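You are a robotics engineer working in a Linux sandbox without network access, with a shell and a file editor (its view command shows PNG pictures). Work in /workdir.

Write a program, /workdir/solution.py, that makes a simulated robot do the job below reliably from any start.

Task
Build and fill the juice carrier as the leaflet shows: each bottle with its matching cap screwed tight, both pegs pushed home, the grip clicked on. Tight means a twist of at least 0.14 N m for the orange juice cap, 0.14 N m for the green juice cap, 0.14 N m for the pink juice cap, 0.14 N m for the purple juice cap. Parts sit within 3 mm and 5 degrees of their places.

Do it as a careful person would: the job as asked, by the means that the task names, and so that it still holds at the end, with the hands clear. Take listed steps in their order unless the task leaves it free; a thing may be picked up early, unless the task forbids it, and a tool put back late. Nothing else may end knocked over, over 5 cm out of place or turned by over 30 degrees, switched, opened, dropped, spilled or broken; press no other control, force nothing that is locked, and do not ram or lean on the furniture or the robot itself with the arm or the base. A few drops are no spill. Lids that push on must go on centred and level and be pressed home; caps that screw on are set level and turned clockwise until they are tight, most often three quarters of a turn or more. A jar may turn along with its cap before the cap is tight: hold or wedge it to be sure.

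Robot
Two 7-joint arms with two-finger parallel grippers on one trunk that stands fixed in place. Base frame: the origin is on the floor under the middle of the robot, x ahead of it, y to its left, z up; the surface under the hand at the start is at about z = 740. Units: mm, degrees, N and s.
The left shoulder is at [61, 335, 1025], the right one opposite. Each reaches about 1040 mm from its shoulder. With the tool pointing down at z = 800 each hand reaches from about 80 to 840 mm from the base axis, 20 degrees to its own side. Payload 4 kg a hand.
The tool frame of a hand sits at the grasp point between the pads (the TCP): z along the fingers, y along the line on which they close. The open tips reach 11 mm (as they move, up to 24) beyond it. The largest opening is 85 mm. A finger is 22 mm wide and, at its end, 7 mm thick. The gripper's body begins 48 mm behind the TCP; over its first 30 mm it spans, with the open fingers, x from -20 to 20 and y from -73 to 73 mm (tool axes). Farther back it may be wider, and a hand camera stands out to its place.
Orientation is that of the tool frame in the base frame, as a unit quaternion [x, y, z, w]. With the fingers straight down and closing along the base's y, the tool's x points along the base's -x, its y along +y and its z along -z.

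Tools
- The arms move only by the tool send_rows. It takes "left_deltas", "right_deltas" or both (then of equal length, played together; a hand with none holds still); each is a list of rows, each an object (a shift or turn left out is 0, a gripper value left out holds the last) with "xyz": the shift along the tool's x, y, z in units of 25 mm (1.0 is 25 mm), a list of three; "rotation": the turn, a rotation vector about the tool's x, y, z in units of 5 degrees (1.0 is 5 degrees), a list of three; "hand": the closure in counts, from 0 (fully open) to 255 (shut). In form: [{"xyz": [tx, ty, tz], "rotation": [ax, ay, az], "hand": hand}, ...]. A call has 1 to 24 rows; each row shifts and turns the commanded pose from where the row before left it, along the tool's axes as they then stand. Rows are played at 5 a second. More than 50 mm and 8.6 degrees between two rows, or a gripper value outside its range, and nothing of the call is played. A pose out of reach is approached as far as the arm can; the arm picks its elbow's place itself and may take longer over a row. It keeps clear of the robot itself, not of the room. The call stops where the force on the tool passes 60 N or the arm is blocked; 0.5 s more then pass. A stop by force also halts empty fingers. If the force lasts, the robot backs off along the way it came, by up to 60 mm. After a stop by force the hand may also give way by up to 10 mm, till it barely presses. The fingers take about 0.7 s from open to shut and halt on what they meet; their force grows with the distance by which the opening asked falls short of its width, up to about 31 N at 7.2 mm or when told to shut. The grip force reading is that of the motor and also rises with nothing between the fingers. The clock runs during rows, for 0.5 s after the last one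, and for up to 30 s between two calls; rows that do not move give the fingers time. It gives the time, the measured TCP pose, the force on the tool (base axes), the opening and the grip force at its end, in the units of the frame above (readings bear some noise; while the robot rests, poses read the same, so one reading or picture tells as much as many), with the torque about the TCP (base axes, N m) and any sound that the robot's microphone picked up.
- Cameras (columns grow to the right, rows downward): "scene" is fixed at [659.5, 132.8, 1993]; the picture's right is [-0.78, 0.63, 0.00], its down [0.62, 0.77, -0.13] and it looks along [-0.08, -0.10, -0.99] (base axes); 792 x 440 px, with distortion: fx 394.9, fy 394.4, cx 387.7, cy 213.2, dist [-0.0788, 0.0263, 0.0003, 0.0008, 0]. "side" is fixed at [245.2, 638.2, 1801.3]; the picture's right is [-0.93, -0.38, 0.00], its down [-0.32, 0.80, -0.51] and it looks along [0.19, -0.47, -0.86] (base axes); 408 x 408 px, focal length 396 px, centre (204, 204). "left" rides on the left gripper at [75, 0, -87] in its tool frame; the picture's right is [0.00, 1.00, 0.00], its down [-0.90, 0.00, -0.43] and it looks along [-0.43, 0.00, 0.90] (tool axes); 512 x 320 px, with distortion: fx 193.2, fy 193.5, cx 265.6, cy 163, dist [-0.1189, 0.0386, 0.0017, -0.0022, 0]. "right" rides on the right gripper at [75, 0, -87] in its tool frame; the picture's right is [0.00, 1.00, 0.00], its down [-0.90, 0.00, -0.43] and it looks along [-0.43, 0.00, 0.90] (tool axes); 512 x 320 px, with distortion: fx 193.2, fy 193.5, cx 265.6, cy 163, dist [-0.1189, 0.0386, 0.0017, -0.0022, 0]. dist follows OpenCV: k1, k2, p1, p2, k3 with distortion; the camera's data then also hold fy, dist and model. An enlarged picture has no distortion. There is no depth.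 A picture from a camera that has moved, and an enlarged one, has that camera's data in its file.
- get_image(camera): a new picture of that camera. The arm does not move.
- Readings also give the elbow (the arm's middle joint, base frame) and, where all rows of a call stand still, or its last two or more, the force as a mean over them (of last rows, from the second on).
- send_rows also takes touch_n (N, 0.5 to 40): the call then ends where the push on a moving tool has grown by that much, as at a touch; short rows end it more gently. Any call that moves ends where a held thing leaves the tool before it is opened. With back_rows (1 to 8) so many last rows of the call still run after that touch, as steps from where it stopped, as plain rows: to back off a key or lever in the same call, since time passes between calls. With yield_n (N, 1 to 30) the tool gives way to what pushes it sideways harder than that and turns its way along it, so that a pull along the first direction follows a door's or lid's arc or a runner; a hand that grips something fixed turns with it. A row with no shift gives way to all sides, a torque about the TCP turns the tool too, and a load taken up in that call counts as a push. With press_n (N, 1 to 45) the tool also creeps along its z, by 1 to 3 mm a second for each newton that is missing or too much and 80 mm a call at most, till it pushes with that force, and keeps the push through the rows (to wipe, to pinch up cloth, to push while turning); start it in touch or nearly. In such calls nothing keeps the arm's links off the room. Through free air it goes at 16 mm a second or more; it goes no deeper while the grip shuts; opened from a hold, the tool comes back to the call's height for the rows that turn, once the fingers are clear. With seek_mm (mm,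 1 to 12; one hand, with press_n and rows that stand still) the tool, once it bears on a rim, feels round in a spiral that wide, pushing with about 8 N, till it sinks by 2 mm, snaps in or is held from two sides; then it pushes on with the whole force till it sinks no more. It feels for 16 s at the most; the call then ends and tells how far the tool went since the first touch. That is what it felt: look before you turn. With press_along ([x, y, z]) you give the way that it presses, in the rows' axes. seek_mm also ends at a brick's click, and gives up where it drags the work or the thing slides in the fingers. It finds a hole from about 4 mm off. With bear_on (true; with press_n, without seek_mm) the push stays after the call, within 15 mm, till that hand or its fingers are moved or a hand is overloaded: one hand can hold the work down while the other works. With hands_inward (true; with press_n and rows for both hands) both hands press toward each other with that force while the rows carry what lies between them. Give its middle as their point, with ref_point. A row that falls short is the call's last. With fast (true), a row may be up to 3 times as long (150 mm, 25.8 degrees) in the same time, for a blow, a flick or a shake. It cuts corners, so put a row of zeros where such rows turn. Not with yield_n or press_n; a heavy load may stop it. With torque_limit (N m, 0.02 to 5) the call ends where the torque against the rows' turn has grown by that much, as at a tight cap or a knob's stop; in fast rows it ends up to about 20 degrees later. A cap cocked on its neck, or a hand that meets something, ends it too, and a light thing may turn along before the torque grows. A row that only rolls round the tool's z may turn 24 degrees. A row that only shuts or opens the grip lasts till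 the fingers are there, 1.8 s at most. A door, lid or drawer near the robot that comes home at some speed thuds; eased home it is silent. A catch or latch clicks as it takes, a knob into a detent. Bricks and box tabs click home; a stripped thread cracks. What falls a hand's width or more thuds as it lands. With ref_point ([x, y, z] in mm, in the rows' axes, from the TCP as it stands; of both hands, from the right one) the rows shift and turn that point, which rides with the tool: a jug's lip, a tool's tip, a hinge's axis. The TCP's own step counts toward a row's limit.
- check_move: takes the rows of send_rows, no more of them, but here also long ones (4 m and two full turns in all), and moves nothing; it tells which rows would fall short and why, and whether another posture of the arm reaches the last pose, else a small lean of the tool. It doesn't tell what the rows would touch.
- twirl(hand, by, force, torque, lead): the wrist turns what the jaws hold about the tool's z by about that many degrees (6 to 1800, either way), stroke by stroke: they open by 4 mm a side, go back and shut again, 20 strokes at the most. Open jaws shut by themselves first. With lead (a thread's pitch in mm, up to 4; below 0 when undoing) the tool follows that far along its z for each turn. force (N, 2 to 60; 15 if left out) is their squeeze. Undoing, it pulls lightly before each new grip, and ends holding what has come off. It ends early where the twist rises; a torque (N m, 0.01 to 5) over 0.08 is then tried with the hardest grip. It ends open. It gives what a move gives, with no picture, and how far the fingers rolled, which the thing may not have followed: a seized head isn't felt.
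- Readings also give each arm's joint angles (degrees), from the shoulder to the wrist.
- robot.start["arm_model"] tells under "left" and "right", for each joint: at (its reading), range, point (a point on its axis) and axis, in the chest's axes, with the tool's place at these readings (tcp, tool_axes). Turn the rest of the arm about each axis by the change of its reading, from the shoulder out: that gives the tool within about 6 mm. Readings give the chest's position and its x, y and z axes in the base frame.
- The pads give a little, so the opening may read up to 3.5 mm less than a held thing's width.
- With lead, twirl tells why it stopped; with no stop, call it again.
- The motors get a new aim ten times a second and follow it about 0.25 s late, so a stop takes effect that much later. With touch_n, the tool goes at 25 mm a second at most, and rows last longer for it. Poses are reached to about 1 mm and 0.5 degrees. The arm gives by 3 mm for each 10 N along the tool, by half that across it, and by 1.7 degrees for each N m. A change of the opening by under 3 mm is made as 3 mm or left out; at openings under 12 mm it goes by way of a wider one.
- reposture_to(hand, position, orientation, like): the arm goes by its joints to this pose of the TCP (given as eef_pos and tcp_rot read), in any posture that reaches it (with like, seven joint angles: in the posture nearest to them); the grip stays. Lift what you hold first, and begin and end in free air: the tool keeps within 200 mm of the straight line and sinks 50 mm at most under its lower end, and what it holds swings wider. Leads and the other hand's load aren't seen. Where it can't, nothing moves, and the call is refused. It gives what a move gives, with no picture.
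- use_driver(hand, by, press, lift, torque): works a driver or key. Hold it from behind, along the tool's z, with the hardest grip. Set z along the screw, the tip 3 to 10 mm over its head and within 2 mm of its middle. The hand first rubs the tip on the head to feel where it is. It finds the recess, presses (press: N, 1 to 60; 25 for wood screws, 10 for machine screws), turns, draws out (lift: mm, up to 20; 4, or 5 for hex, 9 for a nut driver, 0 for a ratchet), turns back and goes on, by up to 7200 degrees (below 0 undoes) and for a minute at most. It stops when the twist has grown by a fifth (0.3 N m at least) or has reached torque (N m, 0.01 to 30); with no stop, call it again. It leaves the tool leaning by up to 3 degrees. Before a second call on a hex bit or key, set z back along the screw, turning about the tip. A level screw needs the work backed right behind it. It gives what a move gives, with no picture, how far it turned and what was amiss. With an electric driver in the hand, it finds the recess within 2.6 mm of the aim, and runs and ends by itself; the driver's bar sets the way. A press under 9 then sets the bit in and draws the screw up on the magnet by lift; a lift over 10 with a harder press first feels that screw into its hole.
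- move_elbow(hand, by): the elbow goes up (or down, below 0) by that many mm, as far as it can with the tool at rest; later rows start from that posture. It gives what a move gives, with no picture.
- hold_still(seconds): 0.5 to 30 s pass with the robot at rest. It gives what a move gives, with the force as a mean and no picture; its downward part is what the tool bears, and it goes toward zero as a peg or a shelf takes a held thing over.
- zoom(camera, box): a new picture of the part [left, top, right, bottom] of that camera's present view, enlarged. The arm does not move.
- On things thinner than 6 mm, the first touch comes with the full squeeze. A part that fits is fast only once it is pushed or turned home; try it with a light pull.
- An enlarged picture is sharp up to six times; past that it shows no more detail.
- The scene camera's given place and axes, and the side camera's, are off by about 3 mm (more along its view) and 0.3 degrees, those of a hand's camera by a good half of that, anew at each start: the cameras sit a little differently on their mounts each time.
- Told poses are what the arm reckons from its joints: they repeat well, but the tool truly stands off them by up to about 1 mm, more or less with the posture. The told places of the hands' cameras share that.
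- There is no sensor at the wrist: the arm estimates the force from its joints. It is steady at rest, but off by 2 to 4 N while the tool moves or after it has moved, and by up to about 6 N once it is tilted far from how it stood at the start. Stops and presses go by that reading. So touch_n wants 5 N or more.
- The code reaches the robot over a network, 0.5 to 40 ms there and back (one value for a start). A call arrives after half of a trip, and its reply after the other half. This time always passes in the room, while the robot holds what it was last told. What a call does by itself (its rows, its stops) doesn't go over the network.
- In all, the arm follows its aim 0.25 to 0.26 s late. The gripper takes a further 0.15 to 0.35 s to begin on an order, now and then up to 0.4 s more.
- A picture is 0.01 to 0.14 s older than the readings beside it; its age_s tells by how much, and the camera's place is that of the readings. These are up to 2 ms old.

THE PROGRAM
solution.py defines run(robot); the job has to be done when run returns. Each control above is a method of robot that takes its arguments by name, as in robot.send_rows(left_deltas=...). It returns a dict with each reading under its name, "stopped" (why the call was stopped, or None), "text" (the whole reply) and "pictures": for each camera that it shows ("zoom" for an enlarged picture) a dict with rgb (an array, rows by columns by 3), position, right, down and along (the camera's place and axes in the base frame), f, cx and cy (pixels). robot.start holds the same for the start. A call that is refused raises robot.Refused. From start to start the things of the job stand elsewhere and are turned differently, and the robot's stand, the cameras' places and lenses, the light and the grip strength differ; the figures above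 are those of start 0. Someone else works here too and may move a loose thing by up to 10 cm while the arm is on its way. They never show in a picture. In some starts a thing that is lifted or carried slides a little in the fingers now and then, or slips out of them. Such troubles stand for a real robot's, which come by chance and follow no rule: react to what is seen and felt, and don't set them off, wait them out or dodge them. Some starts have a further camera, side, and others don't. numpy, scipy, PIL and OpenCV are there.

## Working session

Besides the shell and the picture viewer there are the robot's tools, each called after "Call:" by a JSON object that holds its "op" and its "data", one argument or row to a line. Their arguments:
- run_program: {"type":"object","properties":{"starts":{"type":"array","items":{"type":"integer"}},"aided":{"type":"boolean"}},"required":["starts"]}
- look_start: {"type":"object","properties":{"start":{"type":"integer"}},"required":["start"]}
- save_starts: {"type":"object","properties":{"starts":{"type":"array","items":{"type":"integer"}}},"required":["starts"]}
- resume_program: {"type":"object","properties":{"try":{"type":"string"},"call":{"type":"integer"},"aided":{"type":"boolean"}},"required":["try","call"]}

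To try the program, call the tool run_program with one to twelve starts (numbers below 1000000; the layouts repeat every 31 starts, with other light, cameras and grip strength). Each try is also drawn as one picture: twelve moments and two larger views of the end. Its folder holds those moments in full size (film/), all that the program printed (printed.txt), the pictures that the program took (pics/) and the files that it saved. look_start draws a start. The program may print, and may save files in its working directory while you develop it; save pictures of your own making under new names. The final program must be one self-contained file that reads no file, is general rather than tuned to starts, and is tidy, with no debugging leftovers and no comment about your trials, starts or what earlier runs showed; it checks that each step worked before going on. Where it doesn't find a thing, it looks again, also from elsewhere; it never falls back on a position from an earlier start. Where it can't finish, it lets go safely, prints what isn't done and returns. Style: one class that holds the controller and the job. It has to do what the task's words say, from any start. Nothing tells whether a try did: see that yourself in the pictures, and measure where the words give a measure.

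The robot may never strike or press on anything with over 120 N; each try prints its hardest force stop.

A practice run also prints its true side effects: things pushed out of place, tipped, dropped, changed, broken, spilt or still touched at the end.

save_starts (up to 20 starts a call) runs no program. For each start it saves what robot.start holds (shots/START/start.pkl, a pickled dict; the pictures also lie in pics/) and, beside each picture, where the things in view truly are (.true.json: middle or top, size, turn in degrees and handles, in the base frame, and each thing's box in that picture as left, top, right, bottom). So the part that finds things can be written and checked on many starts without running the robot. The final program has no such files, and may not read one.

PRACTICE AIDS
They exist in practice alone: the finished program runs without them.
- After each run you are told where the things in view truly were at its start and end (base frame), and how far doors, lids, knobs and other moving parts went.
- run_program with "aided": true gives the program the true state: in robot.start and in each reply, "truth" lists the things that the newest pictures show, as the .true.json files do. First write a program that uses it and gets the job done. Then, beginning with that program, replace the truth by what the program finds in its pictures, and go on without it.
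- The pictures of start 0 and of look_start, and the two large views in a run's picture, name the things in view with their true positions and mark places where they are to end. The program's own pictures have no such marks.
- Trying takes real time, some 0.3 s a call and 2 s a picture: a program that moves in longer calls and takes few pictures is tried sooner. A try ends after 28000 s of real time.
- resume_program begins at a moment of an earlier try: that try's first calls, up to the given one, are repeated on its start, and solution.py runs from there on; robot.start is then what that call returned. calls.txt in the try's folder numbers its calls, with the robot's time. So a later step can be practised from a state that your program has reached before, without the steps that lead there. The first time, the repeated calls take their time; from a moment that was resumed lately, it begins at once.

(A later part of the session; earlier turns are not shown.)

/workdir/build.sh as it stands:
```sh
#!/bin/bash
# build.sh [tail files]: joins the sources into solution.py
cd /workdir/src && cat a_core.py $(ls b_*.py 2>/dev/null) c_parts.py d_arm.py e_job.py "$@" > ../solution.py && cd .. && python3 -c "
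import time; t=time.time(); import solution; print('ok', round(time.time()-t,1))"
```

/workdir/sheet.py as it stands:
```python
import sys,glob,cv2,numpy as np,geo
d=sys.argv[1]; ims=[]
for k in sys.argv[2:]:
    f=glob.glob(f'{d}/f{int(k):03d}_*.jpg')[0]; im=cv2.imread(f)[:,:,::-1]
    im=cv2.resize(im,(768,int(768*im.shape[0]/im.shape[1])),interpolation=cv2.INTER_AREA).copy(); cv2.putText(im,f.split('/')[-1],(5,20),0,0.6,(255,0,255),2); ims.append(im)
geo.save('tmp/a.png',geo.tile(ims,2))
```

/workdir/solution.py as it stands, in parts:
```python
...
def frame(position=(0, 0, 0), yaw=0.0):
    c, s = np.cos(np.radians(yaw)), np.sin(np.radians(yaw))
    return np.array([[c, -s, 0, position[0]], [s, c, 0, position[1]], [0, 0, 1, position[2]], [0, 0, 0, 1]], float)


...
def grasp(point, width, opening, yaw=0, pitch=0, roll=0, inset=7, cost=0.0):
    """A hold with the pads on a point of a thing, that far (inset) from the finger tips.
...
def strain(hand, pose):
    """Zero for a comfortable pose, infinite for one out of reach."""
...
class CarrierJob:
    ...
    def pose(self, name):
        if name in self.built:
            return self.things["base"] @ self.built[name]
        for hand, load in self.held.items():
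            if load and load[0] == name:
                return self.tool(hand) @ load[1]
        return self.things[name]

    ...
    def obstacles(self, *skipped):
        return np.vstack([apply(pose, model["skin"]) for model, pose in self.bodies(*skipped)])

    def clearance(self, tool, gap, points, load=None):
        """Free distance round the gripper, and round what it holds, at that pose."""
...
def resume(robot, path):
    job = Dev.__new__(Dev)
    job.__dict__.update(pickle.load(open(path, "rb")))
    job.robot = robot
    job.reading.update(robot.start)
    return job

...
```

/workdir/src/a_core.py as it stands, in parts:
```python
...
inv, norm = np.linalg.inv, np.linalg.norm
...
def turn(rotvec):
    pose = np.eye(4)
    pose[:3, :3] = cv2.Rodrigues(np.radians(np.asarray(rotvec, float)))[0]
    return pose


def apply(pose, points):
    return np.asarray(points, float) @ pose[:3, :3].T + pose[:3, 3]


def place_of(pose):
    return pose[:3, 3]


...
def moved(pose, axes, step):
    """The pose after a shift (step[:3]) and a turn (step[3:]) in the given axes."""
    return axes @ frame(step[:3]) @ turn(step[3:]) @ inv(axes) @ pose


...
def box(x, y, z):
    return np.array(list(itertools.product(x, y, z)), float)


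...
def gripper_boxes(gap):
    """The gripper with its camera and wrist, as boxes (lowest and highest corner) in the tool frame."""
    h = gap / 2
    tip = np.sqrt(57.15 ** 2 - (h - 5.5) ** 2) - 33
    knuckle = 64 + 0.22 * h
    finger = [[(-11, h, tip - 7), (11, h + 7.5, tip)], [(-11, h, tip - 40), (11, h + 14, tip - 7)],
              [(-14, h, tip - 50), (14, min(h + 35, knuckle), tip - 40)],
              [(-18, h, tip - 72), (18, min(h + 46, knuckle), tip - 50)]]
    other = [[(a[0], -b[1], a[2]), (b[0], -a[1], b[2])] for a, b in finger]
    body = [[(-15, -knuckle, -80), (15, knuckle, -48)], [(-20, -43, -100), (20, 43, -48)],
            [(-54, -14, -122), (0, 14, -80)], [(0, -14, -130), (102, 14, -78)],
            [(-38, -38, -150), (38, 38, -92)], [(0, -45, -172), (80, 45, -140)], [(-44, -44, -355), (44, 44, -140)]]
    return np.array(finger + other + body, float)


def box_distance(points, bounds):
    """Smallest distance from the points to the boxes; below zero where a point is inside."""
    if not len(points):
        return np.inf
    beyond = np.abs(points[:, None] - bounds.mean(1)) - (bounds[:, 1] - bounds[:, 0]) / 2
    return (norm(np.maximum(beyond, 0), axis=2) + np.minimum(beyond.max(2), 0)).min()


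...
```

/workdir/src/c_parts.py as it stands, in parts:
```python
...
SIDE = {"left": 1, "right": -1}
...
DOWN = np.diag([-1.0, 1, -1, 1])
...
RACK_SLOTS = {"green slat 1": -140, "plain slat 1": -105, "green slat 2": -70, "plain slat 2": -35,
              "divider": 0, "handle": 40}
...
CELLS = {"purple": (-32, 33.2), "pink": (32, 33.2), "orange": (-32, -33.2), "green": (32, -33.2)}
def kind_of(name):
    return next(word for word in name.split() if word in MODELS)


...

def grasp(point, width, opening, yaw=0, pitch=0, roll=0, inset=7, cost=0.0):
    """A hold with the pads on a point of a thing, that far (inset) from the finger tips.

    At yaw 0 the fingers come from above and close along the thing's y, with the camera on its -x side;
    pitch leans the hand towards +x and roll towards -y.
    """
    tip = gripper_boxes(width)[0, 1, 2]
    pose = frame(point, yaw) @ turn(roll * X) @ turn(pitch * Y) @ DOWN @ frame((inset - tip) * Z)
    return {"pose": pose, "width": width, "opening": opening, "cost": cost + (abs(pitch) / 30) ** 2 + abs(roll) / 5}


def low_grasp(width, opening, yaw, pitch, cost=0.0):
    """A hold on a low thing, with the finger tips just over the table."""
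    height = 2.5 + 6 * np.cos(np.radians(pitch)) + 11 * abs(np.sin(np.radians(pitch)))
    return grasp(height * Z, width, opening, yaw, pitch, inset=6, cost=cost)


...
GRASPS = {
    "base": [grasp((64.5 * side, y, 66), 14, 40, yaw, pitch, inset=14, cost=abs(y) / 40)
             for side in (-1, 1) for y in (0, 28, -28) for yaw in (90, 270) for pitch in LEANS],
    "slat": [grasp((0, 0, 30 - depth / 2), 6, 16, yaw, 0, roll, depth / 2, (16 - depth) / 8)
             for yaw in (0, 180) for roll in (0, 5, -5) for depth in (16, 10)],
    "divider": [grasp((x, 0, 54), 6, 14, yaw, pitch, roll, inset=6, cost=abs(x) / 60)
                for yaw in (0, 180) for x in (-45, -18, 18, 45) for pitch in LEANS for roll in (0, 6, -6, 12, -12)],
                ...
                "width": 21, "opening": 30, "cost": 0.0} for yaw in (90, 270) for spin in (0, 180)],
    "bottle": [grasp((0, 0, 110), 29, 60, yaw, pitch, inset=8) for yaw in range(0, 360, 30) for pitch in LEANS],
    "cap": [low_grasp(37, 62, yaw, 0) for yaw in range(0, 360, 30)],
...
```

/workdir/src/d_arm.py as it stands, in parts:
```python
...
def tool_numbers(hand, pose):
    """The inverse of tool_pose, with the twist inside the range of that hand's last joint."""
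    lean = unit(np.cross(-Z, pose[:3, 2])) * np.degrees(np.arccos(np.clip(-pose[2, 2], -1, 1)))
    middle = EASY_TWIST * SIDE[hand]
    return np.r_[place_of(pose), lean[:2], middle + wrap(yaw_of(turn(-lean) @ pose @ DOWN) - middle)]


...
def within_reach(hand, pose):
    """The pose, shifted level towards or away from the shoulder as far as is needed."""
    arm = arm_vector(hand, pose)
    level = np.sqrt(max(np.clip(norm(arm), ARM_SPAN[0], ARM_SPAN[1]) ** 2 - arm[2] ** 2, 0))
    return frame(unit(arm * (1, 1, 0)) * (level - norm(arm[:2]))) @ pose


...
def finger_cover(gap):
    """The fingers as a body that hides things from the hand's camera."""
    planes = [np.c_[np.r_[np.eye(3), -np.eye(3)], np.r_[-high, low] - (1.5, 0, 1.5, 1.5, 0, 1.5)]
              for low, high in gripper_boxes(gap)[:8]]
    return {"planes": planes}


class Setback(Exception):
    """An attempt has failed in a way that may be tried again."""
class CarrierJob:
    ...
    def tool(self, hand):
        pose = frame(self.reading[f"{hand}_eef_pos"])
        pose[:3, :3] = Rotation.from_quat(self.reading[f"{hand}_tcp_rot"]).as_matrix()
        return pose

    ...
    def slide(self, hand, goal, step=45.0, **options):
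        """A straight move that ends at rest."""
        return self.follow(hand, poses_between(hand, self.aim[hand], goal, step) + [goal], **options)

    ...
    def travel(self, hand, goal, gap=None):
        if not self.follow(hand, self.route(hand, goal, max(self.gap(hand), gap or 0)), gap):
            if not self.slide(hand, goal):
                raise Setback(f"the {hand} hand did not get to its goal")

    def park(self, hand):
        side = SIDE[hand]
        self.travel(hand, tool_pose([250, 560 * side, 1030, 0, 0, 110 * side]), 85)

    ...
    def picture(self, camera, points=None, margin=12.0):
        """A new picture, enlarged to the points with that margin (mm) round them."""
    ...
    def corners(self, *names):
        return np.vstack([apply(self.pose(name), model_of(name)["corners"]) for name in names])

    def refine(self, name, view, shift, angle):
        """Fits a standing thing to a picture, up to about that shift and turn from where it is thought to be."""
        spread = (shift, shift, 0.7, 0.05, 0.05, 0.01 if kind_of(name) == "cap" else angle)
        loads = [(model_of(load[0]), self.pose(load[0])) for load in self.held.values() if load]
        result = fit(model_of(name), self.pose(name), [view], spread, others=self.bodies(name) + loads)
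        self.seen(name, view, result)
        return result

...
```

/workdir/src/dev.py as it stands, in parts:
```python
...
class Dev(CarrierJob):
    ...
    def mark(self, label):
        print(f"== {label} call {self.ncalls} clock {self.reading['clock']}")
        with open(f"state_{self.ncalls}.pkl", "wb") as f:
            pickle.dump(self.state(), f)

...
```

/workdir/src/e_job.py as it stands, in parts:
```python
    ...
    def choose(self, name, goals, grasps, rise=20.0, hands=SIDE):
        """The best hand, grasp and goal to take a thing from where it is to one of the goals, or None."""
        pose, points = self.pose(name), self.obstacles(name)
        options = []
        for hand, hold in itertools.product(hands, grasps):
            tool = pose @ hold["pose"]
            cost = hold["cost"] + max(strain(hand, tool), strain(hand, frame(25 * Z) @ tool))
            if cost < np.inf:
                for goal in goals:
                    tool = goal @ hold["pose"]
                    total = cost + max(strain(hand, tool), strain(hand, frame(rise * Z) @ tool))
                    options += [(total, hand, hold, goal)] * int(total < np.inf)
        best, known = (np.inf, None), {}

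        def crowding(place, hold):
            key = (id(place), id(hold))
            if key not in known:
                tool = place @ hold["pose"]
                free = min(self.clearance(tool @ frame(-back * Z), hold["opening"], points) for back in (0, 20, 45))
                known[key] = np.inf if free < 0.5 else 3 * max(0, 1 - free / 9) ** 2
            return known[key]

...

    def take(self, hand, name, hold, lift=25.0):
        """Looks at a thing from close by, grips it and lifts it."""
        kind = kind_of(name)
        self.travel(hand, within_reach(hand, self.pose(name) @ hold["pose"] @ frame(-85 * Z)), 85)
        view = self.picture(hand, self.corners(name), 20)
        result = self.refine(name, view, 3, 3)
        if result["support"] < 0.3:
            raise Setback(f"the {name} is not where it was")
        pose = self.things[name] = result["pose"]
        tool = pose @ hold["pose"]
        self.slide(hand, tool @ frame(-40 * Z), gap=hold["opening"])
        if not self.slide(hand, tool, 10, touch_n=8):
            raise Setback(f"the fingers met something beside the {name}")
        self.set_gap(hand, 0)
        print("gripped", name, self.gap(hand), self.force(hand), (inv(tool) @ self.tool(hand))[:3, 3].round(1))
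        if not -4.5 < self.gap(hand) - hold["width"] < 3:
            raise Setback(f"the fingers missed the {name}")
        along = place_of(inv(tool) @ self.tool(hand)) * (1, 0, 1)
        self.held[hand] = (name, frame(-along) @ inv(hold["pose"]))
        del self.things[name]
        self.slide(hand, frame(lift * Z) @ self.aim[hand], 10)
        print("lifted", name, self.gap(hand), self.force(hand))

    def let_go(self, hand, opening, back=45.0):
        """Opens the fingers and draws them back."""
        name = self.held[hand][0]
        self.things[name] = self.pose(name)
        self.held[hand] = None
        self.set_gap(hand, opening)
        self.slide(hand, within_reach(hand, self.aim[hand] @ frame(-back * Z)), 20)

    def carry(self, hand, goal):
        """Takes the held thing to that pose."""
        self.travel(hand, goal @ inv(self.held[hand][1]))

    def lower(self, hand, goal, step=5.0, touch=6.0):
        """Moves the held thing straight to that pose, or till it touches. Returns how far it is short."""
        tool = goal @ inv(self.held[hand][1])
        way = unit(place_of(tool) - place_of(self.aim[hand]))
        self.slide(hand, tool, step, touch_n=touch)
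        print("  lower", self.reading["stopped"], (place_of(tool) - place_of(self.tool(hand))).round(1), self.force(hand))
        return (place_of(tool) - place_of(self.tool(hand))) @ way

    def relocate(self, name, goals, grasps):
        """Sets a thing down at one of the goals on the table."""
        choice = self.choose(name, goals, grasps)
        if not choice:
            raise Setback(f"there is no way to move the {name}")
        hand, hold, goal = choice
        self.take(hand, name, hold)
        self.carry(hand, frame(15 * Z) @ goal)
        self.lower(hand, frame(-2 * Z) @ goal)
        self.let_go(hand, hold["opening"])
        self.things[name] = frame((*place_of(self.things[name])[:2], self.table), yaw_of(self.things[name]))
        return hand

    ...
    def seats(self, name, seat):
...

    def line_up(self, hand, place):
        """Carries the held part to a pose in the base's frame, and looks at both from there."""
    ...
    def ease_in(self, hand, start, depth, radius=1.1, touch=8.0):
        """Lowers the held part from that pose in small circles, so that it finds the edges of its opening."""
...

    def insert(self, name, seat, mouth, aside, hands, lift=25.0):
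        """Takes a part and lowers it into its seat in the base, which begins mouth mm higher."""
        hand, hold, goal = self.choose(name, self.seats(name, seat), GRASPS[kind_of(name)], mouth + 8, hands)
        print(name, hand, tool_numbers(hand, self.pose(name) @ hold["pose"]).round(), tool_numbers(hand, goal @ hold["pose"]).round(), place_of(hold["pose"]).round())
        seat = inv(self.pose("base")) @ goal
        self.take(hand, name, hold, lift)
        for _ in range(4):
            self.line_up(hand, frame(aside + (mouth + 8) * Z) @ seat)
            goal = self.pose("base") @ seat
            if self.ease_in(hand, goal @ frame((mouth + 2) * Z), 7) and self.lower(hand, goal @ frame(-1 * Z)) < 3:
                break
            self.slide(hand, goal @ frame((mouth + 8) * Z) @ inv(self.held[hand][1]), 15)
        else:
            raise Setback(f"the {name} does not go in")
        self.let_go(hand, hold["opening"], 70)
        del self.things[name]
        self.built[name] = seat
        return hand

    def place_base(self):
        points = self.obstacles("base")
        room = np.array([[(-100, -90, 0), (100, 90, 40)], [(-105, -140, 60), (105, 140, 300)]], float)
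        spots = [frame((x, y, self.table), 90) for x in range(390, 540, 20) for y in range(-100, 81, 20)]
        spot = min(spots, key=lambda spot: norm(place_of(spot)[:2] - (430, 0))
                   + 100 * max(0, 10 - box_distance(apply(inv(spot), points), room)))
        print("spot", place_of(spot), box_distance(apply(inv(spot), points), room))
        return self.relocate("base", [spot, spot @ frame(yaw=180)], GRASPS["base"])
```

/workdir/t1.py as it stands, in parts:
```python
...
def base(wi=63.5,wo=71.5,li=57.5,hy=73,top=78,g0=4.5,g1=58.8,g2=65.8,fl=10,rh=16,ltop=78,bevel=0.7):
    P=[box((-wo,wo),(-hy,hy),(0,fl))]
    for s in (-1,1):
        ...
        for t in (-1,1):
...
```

```bash
cd /workdir && head -22 runs/013_start0/printed.txt | sed 's/the force on the tool.*got/touch/' | cut -c1-150; cat > t4.py <<'EOF'
from solution import *
class R: start={}
j=resume(R,'runs/013_start0/state_86.pkl')
name='divider'; pts=j.obstacles(name); pose=j.pose(name)
goal=j.pose('base')@frame((0,0,12),90)
for x in (0,18,45):
  for pitch in (0,15,30,45,55):
    row=[]
    for roll in (0,4,8,12,16,20):
        h=grasp((x,0,54),6,12,0,pitch,roll,inset=6)
        row.append((round(j.clearance(pose@h['pose'],12,pts),1),round(j.clearance(goal@h['pose'],12,pts),1),round(strain('left',pose@h['pose']),1)))
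    print(x,pitch,*[f'{a:5}/{b:5}/{c:4}' for a,b,c in row])
EOF
python3 t4.py
```

```text
plain slat 1 left [633. 298. 796.   0.  -0.  79.] [371. -61. 796.   0.  -0.  90.] [ 0.  0. 44.]
  f014 plain slat 1: sup 0.98/132 at [633.1 297.7 752.1] yaw -101.1 d [0.3 0.2 0.1] [-0.  -0.  -0.1]
gripped plain slat 1 6.1 [-2.3  0.6  0.5] [-0.5  0.1 -0.1]
lifted plain slat 1 6.1 [-0.9 -0.9 -1. ]
  f015 base: sup 0.90/628 at [433.8 -60.7 739.8] yaw 90.0 d [-0.1 -0.1 -0.2] [-0.   0.   0.1]
  f016 plain slat 1: sup 0.86/109 at [346.9 -60.6 825.7] yaw -90.1 d [ 0.1  0.5 -0.6] [ 0.1 -0.4 -0.1]
  ease True [-1.  -0.7  1.1] [-0.1  0.6 -6.6]
  lower None [-0.1 -0.4 -0.6] [-0.8 -0.9  1.6]
== plain slat 1 call 41 clock 87.4
plain slat 2 left [700. 285. 796.  -1.  -5.  79.] [494. -61. 796.  -0.  -5.  90.] [-0. -2. 44.]
  f017 plain slat 2: sup 0.80/147 at [702.2 284.2 751.9] yaw -101.2 d [ 0.4  0.6 -0.1] [ 0.  -0.  -0.2]
gripped plain slat 2 6.1 [-1.2 -0.2  0.2] [-0.5  0.7 -0.5]
lifted plain slat 2 6.1 [-1.  -1.4 -1.1]
  f018 base: sup 0.92/569 at [434.  -60.5 739.4] yaw 90.0 d [ 0.2 -0.2 -0.4] [-0.  0. -0.]
  f019 plain slat 2: sup 0.58/83 at [520.9 -59.7 825.6] yaw -90.4 d [-0.3  0.2  0. ] [ 0.1  0.2 -0.1]
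  ease True [-1.2 -0.4  0.7] [-0.6  0.  -7.8]
  lower stopped in row 4 (left hand): touch [  0.8  -0.  -50.6] [-1.4  0.6 -0.4]
  f020 base: sup 0.94/570 at [434.6 -60.9 739.4] yaw 90.0 d [-0.4 -0.6  0. ] [-0.   0.  -0.1]
  f021 plain slat 2: sup 0.61/83 at [521.8 -60.8 824.9] yaw -90.1 d [ 0.2  0.1 -0.3] [ 0.1  0.  -0.2]
  ease True [-1.2 -1.3  1. ] [ 0.   0.4 -7.4]
  lower stopped in row 14 (left hand): touch [ 0.1 -0.2 -0.9] [-0.9  0.1  2.5]
== plain slat 2 call 60 clock 120.7
0 0 -13.8/ 27.5/ 0.3 -13.8/ 23.8/ 0.3 -13.1/ 20.1/ 0.3 -11.5/ 16.4/ 0.3  -6.7/ 12.8/ 0.3  -1.7/  9.5/ 0.3
0 15 -13.2/ 23.9/ 0.3 -14.2/ 20.4/ 0.3 -14.2/ 17.1/ 0.3 -12.0/ 14.0/ 0.3  -7.7/ 10.4/ 0.4  -2.9/  5.9/ 0.4
0 30 -12.9/ 18.3/ 0.3 -13.5/ 14.3/ 0.3 -12.6/ 10.4/ 0.4 -12.7/  6.6/ 0.4  -7.7/  3.2/ 0.4  -3.8/  0.1/ 0.5
0 45 -13.7/  8.8/ 0.5 -14.0/  5.7/ 0.3 -12.6/  3.4/ 0.4 -13.9/  1.8/ 0.5 -11.4/  0.1/ 0.5  -8.7/ -2.0/ 0.6
0 55 -12.2/  5.6/ 0.8 -12.5/  4.6/ 0.5 -11.8/  3.4/ 0.4 -11.3/  1.8/ 0.5 -12.2/ -1.1/ 0.6 -10.6/ -4.3/ 0.7
18 0 -11.9/ 27.5/ 0.3 -14.1/ 23.8/ 0.3 -14.5/ 20.1/ 0.3 -11.5/ 16.4/ 0.3  -6.7/ 12.8/ 0.3  -1.7/  9.5/ 0.3
18 15 -14.6/ 23.9/ 0.3 -13.2/ 20.5/ 0.3 -14.3/ 17.1/ 0.3 -12.0/ 14.0/ 0.3  -7.7/ 10.4/ 0.4  -2.9/  5.9/ 0.4
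18 30 -15.0/ 18.0/ 0.3 -14.6/ 14.0/ 0.3 -13.1/  9.9/ 0.4 -12.2/  5.9/ 0.4  -7.7/  2.2/ 0.4  -4.6/ -0.8/ 0.5
18 45  -9.7/  8.9/ 0.6 -10.4/  5.9/ 0.3  -9.2/  3.5/ 0.4  -8.2/  1.8/ 0.5  -6.0/  0.1/ 0.5  -6.2/ -2.0/ 0.6
18 55 -10.3/  4.7/ 1.1 -10.4/  2.5/ 0.6 -10.1/ -0.3/ 0.4  -8.4/ -2.8/ 0.5  -6.6/ -4.9/ 0.6  -4.8/ -6.3/ 0.7
45 0 -14.5/  3.2/ 0.3 -14.6/  3.2/ 0.3 -14.7/  3.2/ 0.3 -11.5/  3.2/ 0.3  -6.7/  3.2/ 0.3  -1.7/  3.2/ 0.3
45 15 -10.7/  1.2/ 0.3  -9.9/  0.9/ 0.3 -10.4/  0.6/ 0.3  -9.8/  0.1/ 0.3  -6.7/ -0.3/ 0.4  -2.1/ -0.6/ 0.4
45 30  -8.0/ -1.7/ 0.4  -8.1/ -2.2/ 0.3  -6.7/ -2.8/ 0.4  -4.4/ -3.3/ 0.4  -1.1/ -3.8/ 0.4   2.0/ -4.3/ 0.5
45 45  -1.8/ -5.2/ 0.9  -1.9/ -5.9/ 0.4   0.1/ -6.5/ 0.4   1.0/ -6.6/ 0.5   1.8/ -6.1/ 0.5   2.3/ -6.3/ 0.6
45 55   1.9/ -5.9/ 1.7   2.5/ -6.3/ 1.0   2.1/ -6.8/ 0.6   3.9/ -6.9/ 0.5   5.4/ -6.6/ 0.6   7.9/ -6.7/ 0.7
```

```bash
cd /workdir/src && python3 - <<'EOF'
s=open('a_core.py').read()
a=s.index("    finger = [[(-11, h, tip - 7)"); b=s.index("    return np.array(finger + other + body")
s=s[:a]+'''    finger = [[(-11, h, tip - 7), (11, h + 7.5, tip)], [(-11, h, tip - 40), (11, h + 14, tip - 7)],
              [(-18, h, -60), (18, h + 14, tip - 38)]]
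    depths, widths = np.linspace(tip - 41, -62, 6), np.linspace(min(h + 28, knuckle), knuckle, 6)
    finger += [[(-14, h, depths[k + 1]), (14, widths[k + 1], depths[k])] for k in range(5)]
    other = [[(a[0], -b[1], a[2]), (b[0], -a[1], b[2])] for a, b in finger]
    body = [[(-14, -knuckle, -80), (14, knuckle, -62)], [(-20, -43, -100), (20, 43, -48)],
            [(-54, -14, -122), (0, 14, -80)], [(0, -14, -130), (102, 14, -78)],
            [(-38, -38, -150), (38, 38, -92)], [(0, -45, -172), (80, 45, -140)], [(-44, -44, -355), (44, 44, -140)]]
'''+s[b:]
open('a_core.py','w').write(s)
s=open('d_arm.py').read()
s=s.replace("gripper_boxes(gap)[:8]]","gripper_boxes(gap)[:16]]")
open('d_arm.py','w').write(s)
s=open('c_parts.py').read()
a=s.index("def grasp("); b=s.index("def low_grasp(")
s=s[:a]+'''def grasp(point, width, opening, yaw=0, pitch=0, roll=0, inset=7, cost=0.0):
    """A hold with the pads on a point of a thing, that far (inset) from the finger tips.

    At yaw 0 the fingers come from above and close along the thing's y, with the camera on its -x side;
    pitch leans the hand towards +x. With roll the hand tips a board over in its slot, about the board's x.
    "pose" is the tool's pose relative to the held thing, "pick" relative to the thing as it stands.
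    """
    tip = gripper_boxes(width)[0, 1, 2]
    pose = frame(point, yaw) @ turn(pitch * Y) @ DOWN @ frame((inset - tip) * Z)
    return {"pose": pose, "pick": moved(pose, frame(5 * Z), (0, 0, 0, roll, 0, 0)), "width": width,
            "opening": opening + 2 * (point[2] - 5) * abs(np.radians(roll)),
            "cost": cost + (pitch / 30) ** 2 + (roll / 6) ** 2}


'''+s[b:]
a=s.index('    "divider": [grasp('); b=s.index('    "bottle": [grasp(')
s=s[:a]+'''    "divider": [grasp((x * side, 0, z), 6, 14, 90 - 90 * side, pitch, roll, inset=6)
                for side in (-1, 1) for roll in (0, 3, -3, 6, -6, 9, -9)
                for x, z, pitch in ((18, 53, 0), (43, 55, 25), (42, 55, 35), (41, 55.5, 45), (40, 56, 55))],
    "handle": [bar_grasp(yaw, spin) for yaw in (90, 270) for spin in (0, 180)],
'''+s[b:]
s=s.replace('''LEANS = ''','''def bar_grasp(yaw, spin):
    """A level hold on the handle's top bar, with the lower finger in the hand hole."""
    pose = frame(174.5 * Z, yaw) @ turn(90 * Y) @ turn(spin * Z) @ frame(-14 * Z)
    return {"pose": pose, "pick": pose, "width": 21, "opening": 30, "cost": 0.0}


LEANS = ''')
open('c_parts.py','w').write(s)
s=open('e_job.py').read()
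s=s.replace('''            tool = pose @ hold["pose"]
            cost = hold''','''            tool = pose @ hold["pick"]
            cost = hold''')
a=s.index("        def crowding("); b=s.index("    def take(")
s=s[:a]+'''        def crowding(tool, opening):
            key = tool.tobytes()
            if key not in known:
                free = min(self.clearance(tool @ frame(-back * Z), opening, points) for back in (0, 20, 45))
                known[key] = np.inf if free < 0.5 else 6 * max(0, 1 - free / 8) ** 2
            return known[key]

        for cost, hand, hold, goal in sorted(options, key=lambda option: option[0]):
            if cost >= best[0]:
                break
            cost += crowding(pose @ hold["pick"], hold["opening"])
            if cost < best[0]:
                cost += crowding(frame(3 * Z) @ goal @ hold["pose"], hold["width"] + 8)
            if cost < best[0]:
                best = (cost, (hand, hold, goal))
        return best[1]

'''+s[b:]
s=s.replace('self.pose(name) @ hold["pose"] @ frame(-85 * Z)','self.pose(name) @ hold["pick"] @ frame(-85 * Z)')
s=s.replace('''        tool = pose @ hold["pose"]
        self.slide(hand, tool @ frame(-40''','''        tool = pose @ hold["pick"]
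        self.slide(hand, tool @ frame(-40''')
s=s.replace('self.slide(hand, frame(lift * Z) @ self.aim[hand], 10)','self.slide(hand, self.aim[hand] @ frame(lift * inv(hold["pose"])[:3, 2]), 10)')
s=s.replace('print("  lower", self.reading["stopped"],','print("  lower", bool(self.reading["stopped"]),')
a=s.index("    def insert(self"); b=s.index("    def place_base(self")
s=s[:a]+'''    def feed(self, hand, goal, mouths):
        """Lowers the held part into its seat, circling at the heights of the mouths and wherever it catches."""
        name, mouths, catches = self.held[hand][0], list(mouths), 0
        while catches < 3:
            if mouths:
                start = goal @ frame((mouths.pop(0) + 2) * Z)
                free = self.pose(name)[2, 3] < start[2, 3] + 8 or self.lower(hand, start) < 2
                free = free and self.ease_in(hand, start, min(7, start[2, 3] - goal[2, 3]))
            else:
                free = self.lower(hand, goal @ frame(-1 * Z)) < 3
                if free:
                    return True
            if not free:
                catches += 1
                mouths.insert(0, self.pose(name)[2, 3] - goal[2, 3] + 3)
        return False

    def insert(self, name, seat, mouths, aside, hands, lift=25.0):
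        """Takes a part and lowers it into its seat in the base."""
        hand, hold, goal = self.choose(name, self.seats(name, seat), GRASPS[kind_of(name)], mouths[0] + 8, hands)
        print(name, hand, tool_numbers(hand, self.pose(name) @ hold["pick"]).round(), tool_numbers(hand, goal @ hold["pose"]).round(), place_of(hold["pose"]).round())
        seat = inv(self.pose("base")) @ goal
        self.take(hand, name, hold, lift)
        above = frame((mouths[0] + 8) * Z) @ seat
        for _ in range(3):
            self.line_up(hand, frame(aside) @ above)
            self.carry(hand, self.pose("base") @ above)
            if self.feed(hand, self.pose("base") @ seat, mouths):
                break
            self.slide(hand, self.pose("base") @ above @ inv(self.held[hand][1]), 15)
        else:
            raise Setback(f"the {name} does not go in")
        self.let_go(hand, hold["width"] + 8, 70)
        del self.things[name]
        self.built[name] = seat
        return hand

'''+s[b:]
open('e_job.py','w').write(s)
EOF
cat > x.py <<'EOF'
def run(robot):
    j = resume(robot, "/workdir/runs/013_start0/state_86.pkl")
    j.insert("divider", frame((0, 0, 12), 90), (60, 8), 95 * X, ["left"])
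    j.mark("divider")
    j.park("left")
    j.mark("parked")
    for colour, cell in CELLS.items():
        hand = j.insert(f"{colour} bottle", frame((*cell, 12)), (66, 8), 0 * X, SIDE)
        if hand == "left": j.park("left")
        j.mark(colour)
EOF
../build.sh dev.py x.py; cd ..; cat > t4.py <<'EOF'
from solution import *
class R: start={}
j=resume(R,'runs/013_start0/state_86.pkl')
name='divider'; pts=j.obstacles(name); pose=j.pose(name)
goal=j.pose('base')@frame((0,0,15),90)
for x,z,pitch in ((18, 53, 0), (43, 55, 25), (42, 55, 35), (41, 55.5, 45), (40, 56, 55)):
    row=[]
    for roll in (0,3,6,9,12):
        h=grasp((x,0,z),6,14,0,pitch,roll,inset=6)
        row.append((round(j.clearance(pose@h['pick'],h['opening'],pts),1),round(j.clearance(goal@h['pose'],14,pts),1),round(strain('left',pose@h['pick']),1)))
    print(x,pitch,*[f'{a:5}/{b:5}/{c:4}' for a,b,c in row])
EOF
python3 t4.py
```

```text
ok 0.9
18 0  -7.9/ 29.9/ 0.3  -5.8/ 29.9/ 0.3  -4.0/ 29.9/ 0.3  -3.4/ 29.9/ 0.3  -3.0/ 29.9/ 0.3
43 25  -7.0/  2.9/ 0.3  -4.4/  2.9/ 0.3  -4.5/  2.9/ 0.3  -4.0/  2.9/ 0.4  -2.6/  2.9/ 0.4
42 35  -3.9/  2.0/ 0.5  -4.4/  2.0/ 0.3  -2.3/  2.0/ 0.4  -1.0/  2.0/ 0.4   0.3/  2.0/ 0.4
41 45  -4.4/  0.8/ 0.9  -2.9/  0.8/ 0.4  -1.0/  0.8/ 0.4   1.4/  0.8/ 0.4   2.1/  0.8/ 0.5
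40 55  -0.1/ -0.8/ 1.6  -1.6/ -0.8/ 0.9  -0.1/ -0.8/ 0.5   1.8/ -0.8/ 0.5   3.9/ -0.8/ 0.5
```

```bash
cd /workdir/src && python3 - <<'EOF'
s=open('a_core.py').read()
s=s.replace('''            [(-38, -38, -150), (38, 38, -92)], [(0, -45, -172), (80, 45, -140)], [(-44, -44, -355), (44, 44, -140)]]''',
'''            [(-38, -22, -150), (38, 22, -92)], [(-22, -38, -150), (22, 38, -92)],
            [(0, -45, -172), (80, 45, -140)], [(-44, -44, -355), (44, 44, -140)]]''')
open('a_core.py','w').write(s)
s=open('c_parts.py').read()
a=s.index("def grasp("); b=s.index("def low_grasp(")
s=s[:a]+'''def grasp(point, width, opening, yaw=0, pitch=0, roll=0, inset=7, cost=0.0):
    """A hold with the pads on a point of a thing, that far (inset) from the finger tips.

    At yaw 0 the fingers come from above and close along the thing's y, with the camera on its -x side;
    pitch leans the hand towards +x. With roll the hand tips a board over in its slot, about the board's x.
    "pose" is the tool's pose relative to the held thing, "pick" relative to the thing as it stands.
    """
    tip = gripper_boxes(width)[0, 1, 2]
    pose = frame(point, yaw) @ turn(pitch * Y) @ DOWN @ frame((inset - tip) * Z)
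    return {"pose": pose, "pick": moved(pose, frame(5 * Z), (0, 0, 0, roll, 0, 0)), "width": width,
            "opening": opening + 2 * (point[2] - 5) * abs(np.radians(roll)),
            "cost": cost + (pitch / 30) ** 2 + (roll / 4) ** 2}


'''+s[b:]
a=s.index('    "divider": [grasp('); b=s.index('    "handle": [bar_grasp(')
s=s[:a]+'''    "divider": [grasp((43 * side, 0, 53), 6, 16, 90 - 90 * side, pitch, roll)
                for side in (-1, 1) for pitch in (0, 10, 20) for roll in (0, 4, -4, 8, -8)],
'''+s[b:]
open('c_parts.py','w').write(s)
s=open('e_job.py').read()
s=s.replace('''        return best[1]

    def take(''','''        return best[1] and (*best[1], best[0])

    def inspect(self, hand, name, tool):
        """Looks at a thing from that pose of the hand, and notes exactly where it is."""
        self.travel(hand, within_reach(hand, tool), 85)
        result = self.refine(name, self.picture(hand, self.corners(name), 20), 3, 3)
        if result["support"] < 0.3:
            raise Setback(f"the {name} is not where it was")
        change = result["pose"] @ inv(self.things[name])
        for other in ("rack", *RACK_SLOTS) if name in RACK_SLOTS else (name,):
            if other in self.things:
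                self.things[other] = change @ self.things[other]

    def take(''')
a=s.index('        kind = kind_of(name)\n        self.travel'); b=s.index('        self.slide(hand, tool @ frame(-40')
s=s[:a]+'''        self.inspect(hand, name, self.pose(name) @ hold["pick"] @ frame(-85 * Z))
        tool = self.pose(name) @ hold["pick"]
'''+s[b:]
s=s.replace("hand, hold, goal = choice","hand, hold, goal, _ = choice").replace("hand, hold, goal = self.choose","hand, hold, goal, _ = self.choose")
s=s.replace('''    def place_base(self''','''    def free_divider(self, seat):
        """Slides the divider along its slot till one end stands out far enough from the handle board to be gripped."""
        hand, options = "left", []
        start, points = self.things["divider"], self.obstacles("divider")
        for side in (-1, 1):
            self.things["divider"] = end = start @ frame(42 * side * X)
            choice = self.choose("divider", self.seats("divider", seat), GRASPS["divider"], 68, [hand])
            room = box_distance(apply(inv(end), points[points[:, 2] > self.table + 14]), box((58 * side,), (-3, 3), (0, 60))[None, [0, -1]])
            for pitch in (-20, -30, -40):
                pusher = grasp((-72 * side, 0, 52), 0, 0, 90, pitch)["pose"]
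                cost = sum(strain(hand, tool) + max(0, 10 - self.clearance(tool, 0, points))
                           for tool in (start @ pusher, end @ pusher))
                print(side, pitch, cost, choice and choice[3], room)
                options.append((cost + (choice[3] if choice else 100), side, pusher))
        self.things["divider"] = start
        _, side, pusher = min(options, key=lambda option: option[0])
        self.inspect(hand, "divider", start @ pusher @ frame(-85 * Z))
        start = self.things["divider"]
        ready = start @ frame(-7 * side * X) @ pusher
        self.slide(hand, ready @ frame(-45 * Z), gap=0)
        self.slide(hand, ready, 10, touch_n=8)
        self.things["divider"] = start @ frame(42 * side * X)
        self.slide(hand, self.things["divider"] @ pusher, 6, touch_n=8)
        self.slide(hand, self.aim[hand] @ frame(-45 * Z))

    def place_base(self''')
open('e_job.py','w').write(s)
EOF
cat > x.py <<'EOF'
def run(robot):
    j = resume(robot, "/workdir/runs/013_start0/state_86.pkl")
    j.free_divider(frame((0, 0, 12), 90))
    j.insert("divider", frame((0, 0, 12), 90), (60, 8), 95 * X, ["left"])
    j.mark("divider")
    j.park("left")
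    j.mark("parked")
    for colour, cell in CELLS.items():
        hand = j.insert(f"{colour} bottle", frame((*cell, 12)), (66, 8), 0 * X, SIDE)
        if hand == "left": j.park("left")
        j.mark(colour)
EOF
../build.sh dev.py x.py
```

```text
ok 1.0
```

Call:
{"op": "resume_program", "data": {
  "try": "013_start0",
  "call": 86,
  "aided": true
}}

```text
start 0: the program crashed; ended at 320 s after 81 calls; force stops 0; side effects: cr grape is still touched; picture: runs/014_start0/film.png
truly, at the start (base frame, mm): carrier base middle [422.0, -170.0, 779.0], turned -35.0 degrees; plain slat middle [633.0, 298.0, 767.0], turned -101.0 degrees; green slat middle [598.0, 304.0, 767.0], turned -101.0 degrees; plain slat middle [702.0, 284.0, 767.0], turned -101.0 degrees; green slat middle [667.0, 291.0, 767.0], turned -101.0 degrees; cross divider middle [736.0, 278.0, 782.0], turned -101.0 degrees; handle board middle [775.0, 270.0, 844.0], turned -101.0 degrees; locking peg middle [556.0, 567.0, 748.0], turned 132.0 degrees; locking peg middle [511.0, 270.0, 748.0], turned -5.0 degrees; mango juice bottle middle [533.0, 94.0, 799.0], turned -21.0 degrees; lime juice bottle middle [693.0, 60.0, 799.0], turned -17.0 degrees; guava juice bottle middle [769.0, -467.0, 799.0], turned 80.0 degrees; grape juice bottle middle [690.0, -120.0, 799.0], turned 160.0 degrees; orange juice cap middle [571.0, -277.0, 747.0], turned -49.0 degrees; green juice cap middle [694.0, -192.0, 747.0], turned 100.0 degrees; pink juice cap middle [697.0, -333.0, 747.0], turned 83.0 degrees
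truly, at the end (base frame, mm): carrier base middle [435.0, -61.0, 779.0], turned 90.0 degrees; plain slat middle [373.0, -61.0, 767.0], turned -90.0 degrees; green slat middle [373.0, -62.0, 797.0], turned -90.0 degrees; plain slat middle [498.0, -61.0, 767.0], turned -90.0 degrees; green slat middle [497.0, -61.0, 797.0], turned -90.0 degrees; cross divider middle [435.0, -61.0, 782.0], turned -180.0 degrees; handle board middle [776.0, 269.0, 844.0], turned -101.0 degrees; locking peg middle [556.0, 567.0, 748.0], turned 132.0 degrees; locking peg middle [511.0, 270.0, 748.0], turned -5.0 degrees; mango juice bottle middle [533.0, 94.0, 799.0], turned -21.0 degrees; lime juice bottle middle [693.0, 60.0, 799.0], turned -17.0 degrees; guava juice bottle middle [769.0, -467.0, 799.0], turned 80.0 degrees; grape juice bottle middle [409.0, -93.0, 887.0], turned -180.0 degrees; orange juice cap middle [571.0, -277.0, 747.0], turned -49.0 degrees; green juice cap middle [694.0, -192.0, 747.0], turned 100.0 degrees; pink juice cap middle [697.0, -333.0, 747.0], turned 83.0 degrees
rple bottle 28.1 [ 0.5 -0.8  0.3] [-0.8 -0.1  1. ]
lifted purple bottle 28.1 [ 0.   0.1 -3.9]
  f033 base: sup 0.68/437 at [435.1 -61.4 739.5] yaw 90.4 d [-0.  -0.3  0.2] [ 0.  -0.   0.3]
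  f034 purple bottle: sup 0.71/63 at [388.5 -93.5 825.2] yaw -179.8 d [12.3 -0.1 -0.1] [-0.1 -5.5 -0. ]
  f035 base: sup 0.80/403 at [435.  -61.3 739.9] yaw 90.4 d [0.1 0.1 0.4] [-0. -0. -0.]
  f036 purple bottle: sup 0.66/62 at [399.5 -93.2 825.3] yaw -179.3 d [ 0.5 -0.2 -0.2] [-0.1 -0.3 -0. ]
  ease True [-0.1 -0.4 -3.1] [ 0.7  1.  -7.3]
  lower False [1.  0.6 0.6] [ 1.  -1.1 -1. ]
  ease True [-1.3 -1.7  3.1] [ 1.1  0.3 -5. ]
  lower True [ 0.9  0.3 -6.1] [-0.4 -0.8 -1.5]
  ease True [-0.9 -0.8  1.2] [-0.4  0.5 -5.1]
  lower True [-0.1  0.4 -6. ] [ 0.4 -1.2 -4. ]
  ease True [-1.4 -0.2  2.5] [ 1.5 -0.1 -4.7]
  lower True [ 1.   0.1 -6.1] [ 0.  -0.4 -2.5]
  f037 base: sup 0.81/358 at [435.2 -61.1 740.3] yaw 90.5 d [ 0.1 -0.2  0.3] [ 0. -0.  0.]
  f038 purple bottle: sup 0.72/58 at [401.5 -93.4 825.4] yaw -179.8 d [-0.  -0.1 -0.1] [-0.1 -0.5  0. ]
  ease True [ 0.1 -0.3 -3.3] [-0.8 -0.3 -6.9]
  lower False [-0.1  0.2  0.2] [ 1.  -0.8 -1.1]
  ease True [-1.2 -1.5  0.2] [-0.6  0.  -5.8]
  lower True [ 0.2  0.2 -5.2] [-0.8 -1.  -2.9]
  ease True [-0.2 -1.5  2.1] [-0.6  0.5 -5. ]
  lower True [ 0.2  0.8 -5.2] [ 0.8 -1.  -3.1]
  ease True [-0.3 -0.8  1.5] [-0.2  0.6 -4.8]
  lower True [ 0.1  0.7 -5.5] [-1.1 -0.9 -1.2]
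  f039 base: sup 0.74/377 at [435.1 -61.1 740.5] yaw 90.4 d [0.1 0.  0.2] [ 0. -0. -0.]
  f040 purple bottle: sup 0.67/58 at [402.1 -93.6 825.7] yaw -179.4 d [0.2 0.1 0.1] [ 0.  -0.1  0. ]
  ease True [ 0.5 -1.  -2.8] [ 0.2 -0.2 -6.6]
  lower False [-0.3 -0.2 -0.1] [-0.2 -0.2 -1.2]
  ease True [ 0.   0.4 -1.1] [-0.6 -0.1 -5.7]
  lower True [-0.   0.3 -5.3] [ 0.7  0.2 -3.1]
  ease True [-2.1 -0.7  2.1] [ 0.5  0.6 -4.8]
  lower True [ 0.2  0.5 -5.4] [-0.4 -0.3 -2.7]
  ease True [-1.5  1.3  1.7] [ 0.3 -0.2 -5.3]
  lower True [ 0.5  0.2 -5.1] [ 0.4  0.6 -3.3]
Traceback (most recent call last):
  File "solution.py", line 915, in run
    hand = j.insert(f"{colour} bottle", frame((*cell, 12)), (66, 8), 0 * X, SIDE)
  File "solution.py", line 801, in insert
    raise Setback(f"the {name} does not go in")
<run_path>.Setback: the purple bottle does not go in
```

```bash
cd /workdir && head -28 runs/014_start0/printed.txt | cut -c1-150; python3 sheet.py runs/014_start0 29 31 32 34 35 40
```

```text
-1 -20 4.246530612244897 2.5990573242914934 49.578221024962204
-1 -30 4.246530612244897 2.5990573242914934 49.578221024962204
-1 -40 4.246530612244897 2.5990573242914934 49.578221024962204
1 -20 4.246530612244897 1.76708599052487 49.5782210249622
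1 -30 4.246530612244897 1.76708599052487 49.5782210249622
1 -40 4.246530612244897 1.76708599052487 49.5782210249622
  f028 divider: sup 0.72/236 at [737.1 276.8 751.8] yaw -101.2 d [ 1.   1.3 -0.2] [ 0.   0.  -0.2]
divider left [720. 190. 822.  10.  -2. 259.] [389. -61. 821.  -0. -10. 180.] [46.  0. 70.]
  f029 divider: sup 1.00/118 at [728.8 237.2 751.8] yaw -102.1 d [-1.6 -0.4  0. ] [ 0.  -0.  -0.9]
gripped divider 6.1 [-2.1 -0.3  1.1] [ 0.4 -0.4  0.3]
lifted divider 6.1 [-0.6  0.8 -1.3]
  f030 base: sup 0.91/539 at [434.7 -61.3 739.4] yaw 90.2 d [0.1 0.1 0.2] [-0. -0.  0.]
  f031 divider: sup 0.94/96 at [434.7  33.2 818. ] yaw -180.0 d [-0.4  0.1 -0.4] [ 0.   0.1 -0.1]
  ease True [-0.5 -0.3  0.2] [ 0.1 -0.2 -7. ]
  lower False [-0.3 -0.6  0.1] [-0.4  0.1  1.1]
  ease True [-1.3 -0.7  1. ] [-0.4 -0.3 -6.8]
  lower False [-0.5 -0.3 -0.8] [-2.1 -0.7  3.7]
== divider call 110 clock 220.9
== parked call 111 clock 225.6
purple bottle right [ 690. -120.  865.    0.   -0. -200.] [ 402.  -93.  877.   -0.   -0. -180.] [  0.   0. 125.]
  f032 purple bottle: sup 0.44/85 at [ 689.9 -120.3  739.9] yaw 160.1 d [ 0.   0.4 -0.1] [ 0.  -0.   0.1]
gripped purple bottle 28.1 [ 0.5 -0.8  0.3] [-0.8 -0.1  1. ]
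lifted purple bottle 28.1 [ 0.   0.1 -3.9]
  f033 base: sup 0.68/437 at [435.1 -61.4 739.5] yaw 90.4 d [-0.  -0.3  0.2] [ 0.  -0.   0.3]
  f034 purple bottle: sup 0.71/63 at [388.5 -93.5 825.2] yaw -179.8 d [12.3 -0.1 -0.1] [-0.1 -5.5 -0. ]
  f035 base: sup 0.80/403 at [435.  -61.3 739.9] yaw 90.4 d [0.1 0.1 0.4] [-0. -0. -0.]
  f036 purple bottle: sup 0.66/62 at [399.5 -93.2 825.3] yaw -179.3 d [ 0.5 -0.2 -0.2] [-0.1 -0.3 -0. ]
  ease True [-0.1 -0.4 -3.1] [ 0.7  1.  -7.3]
```

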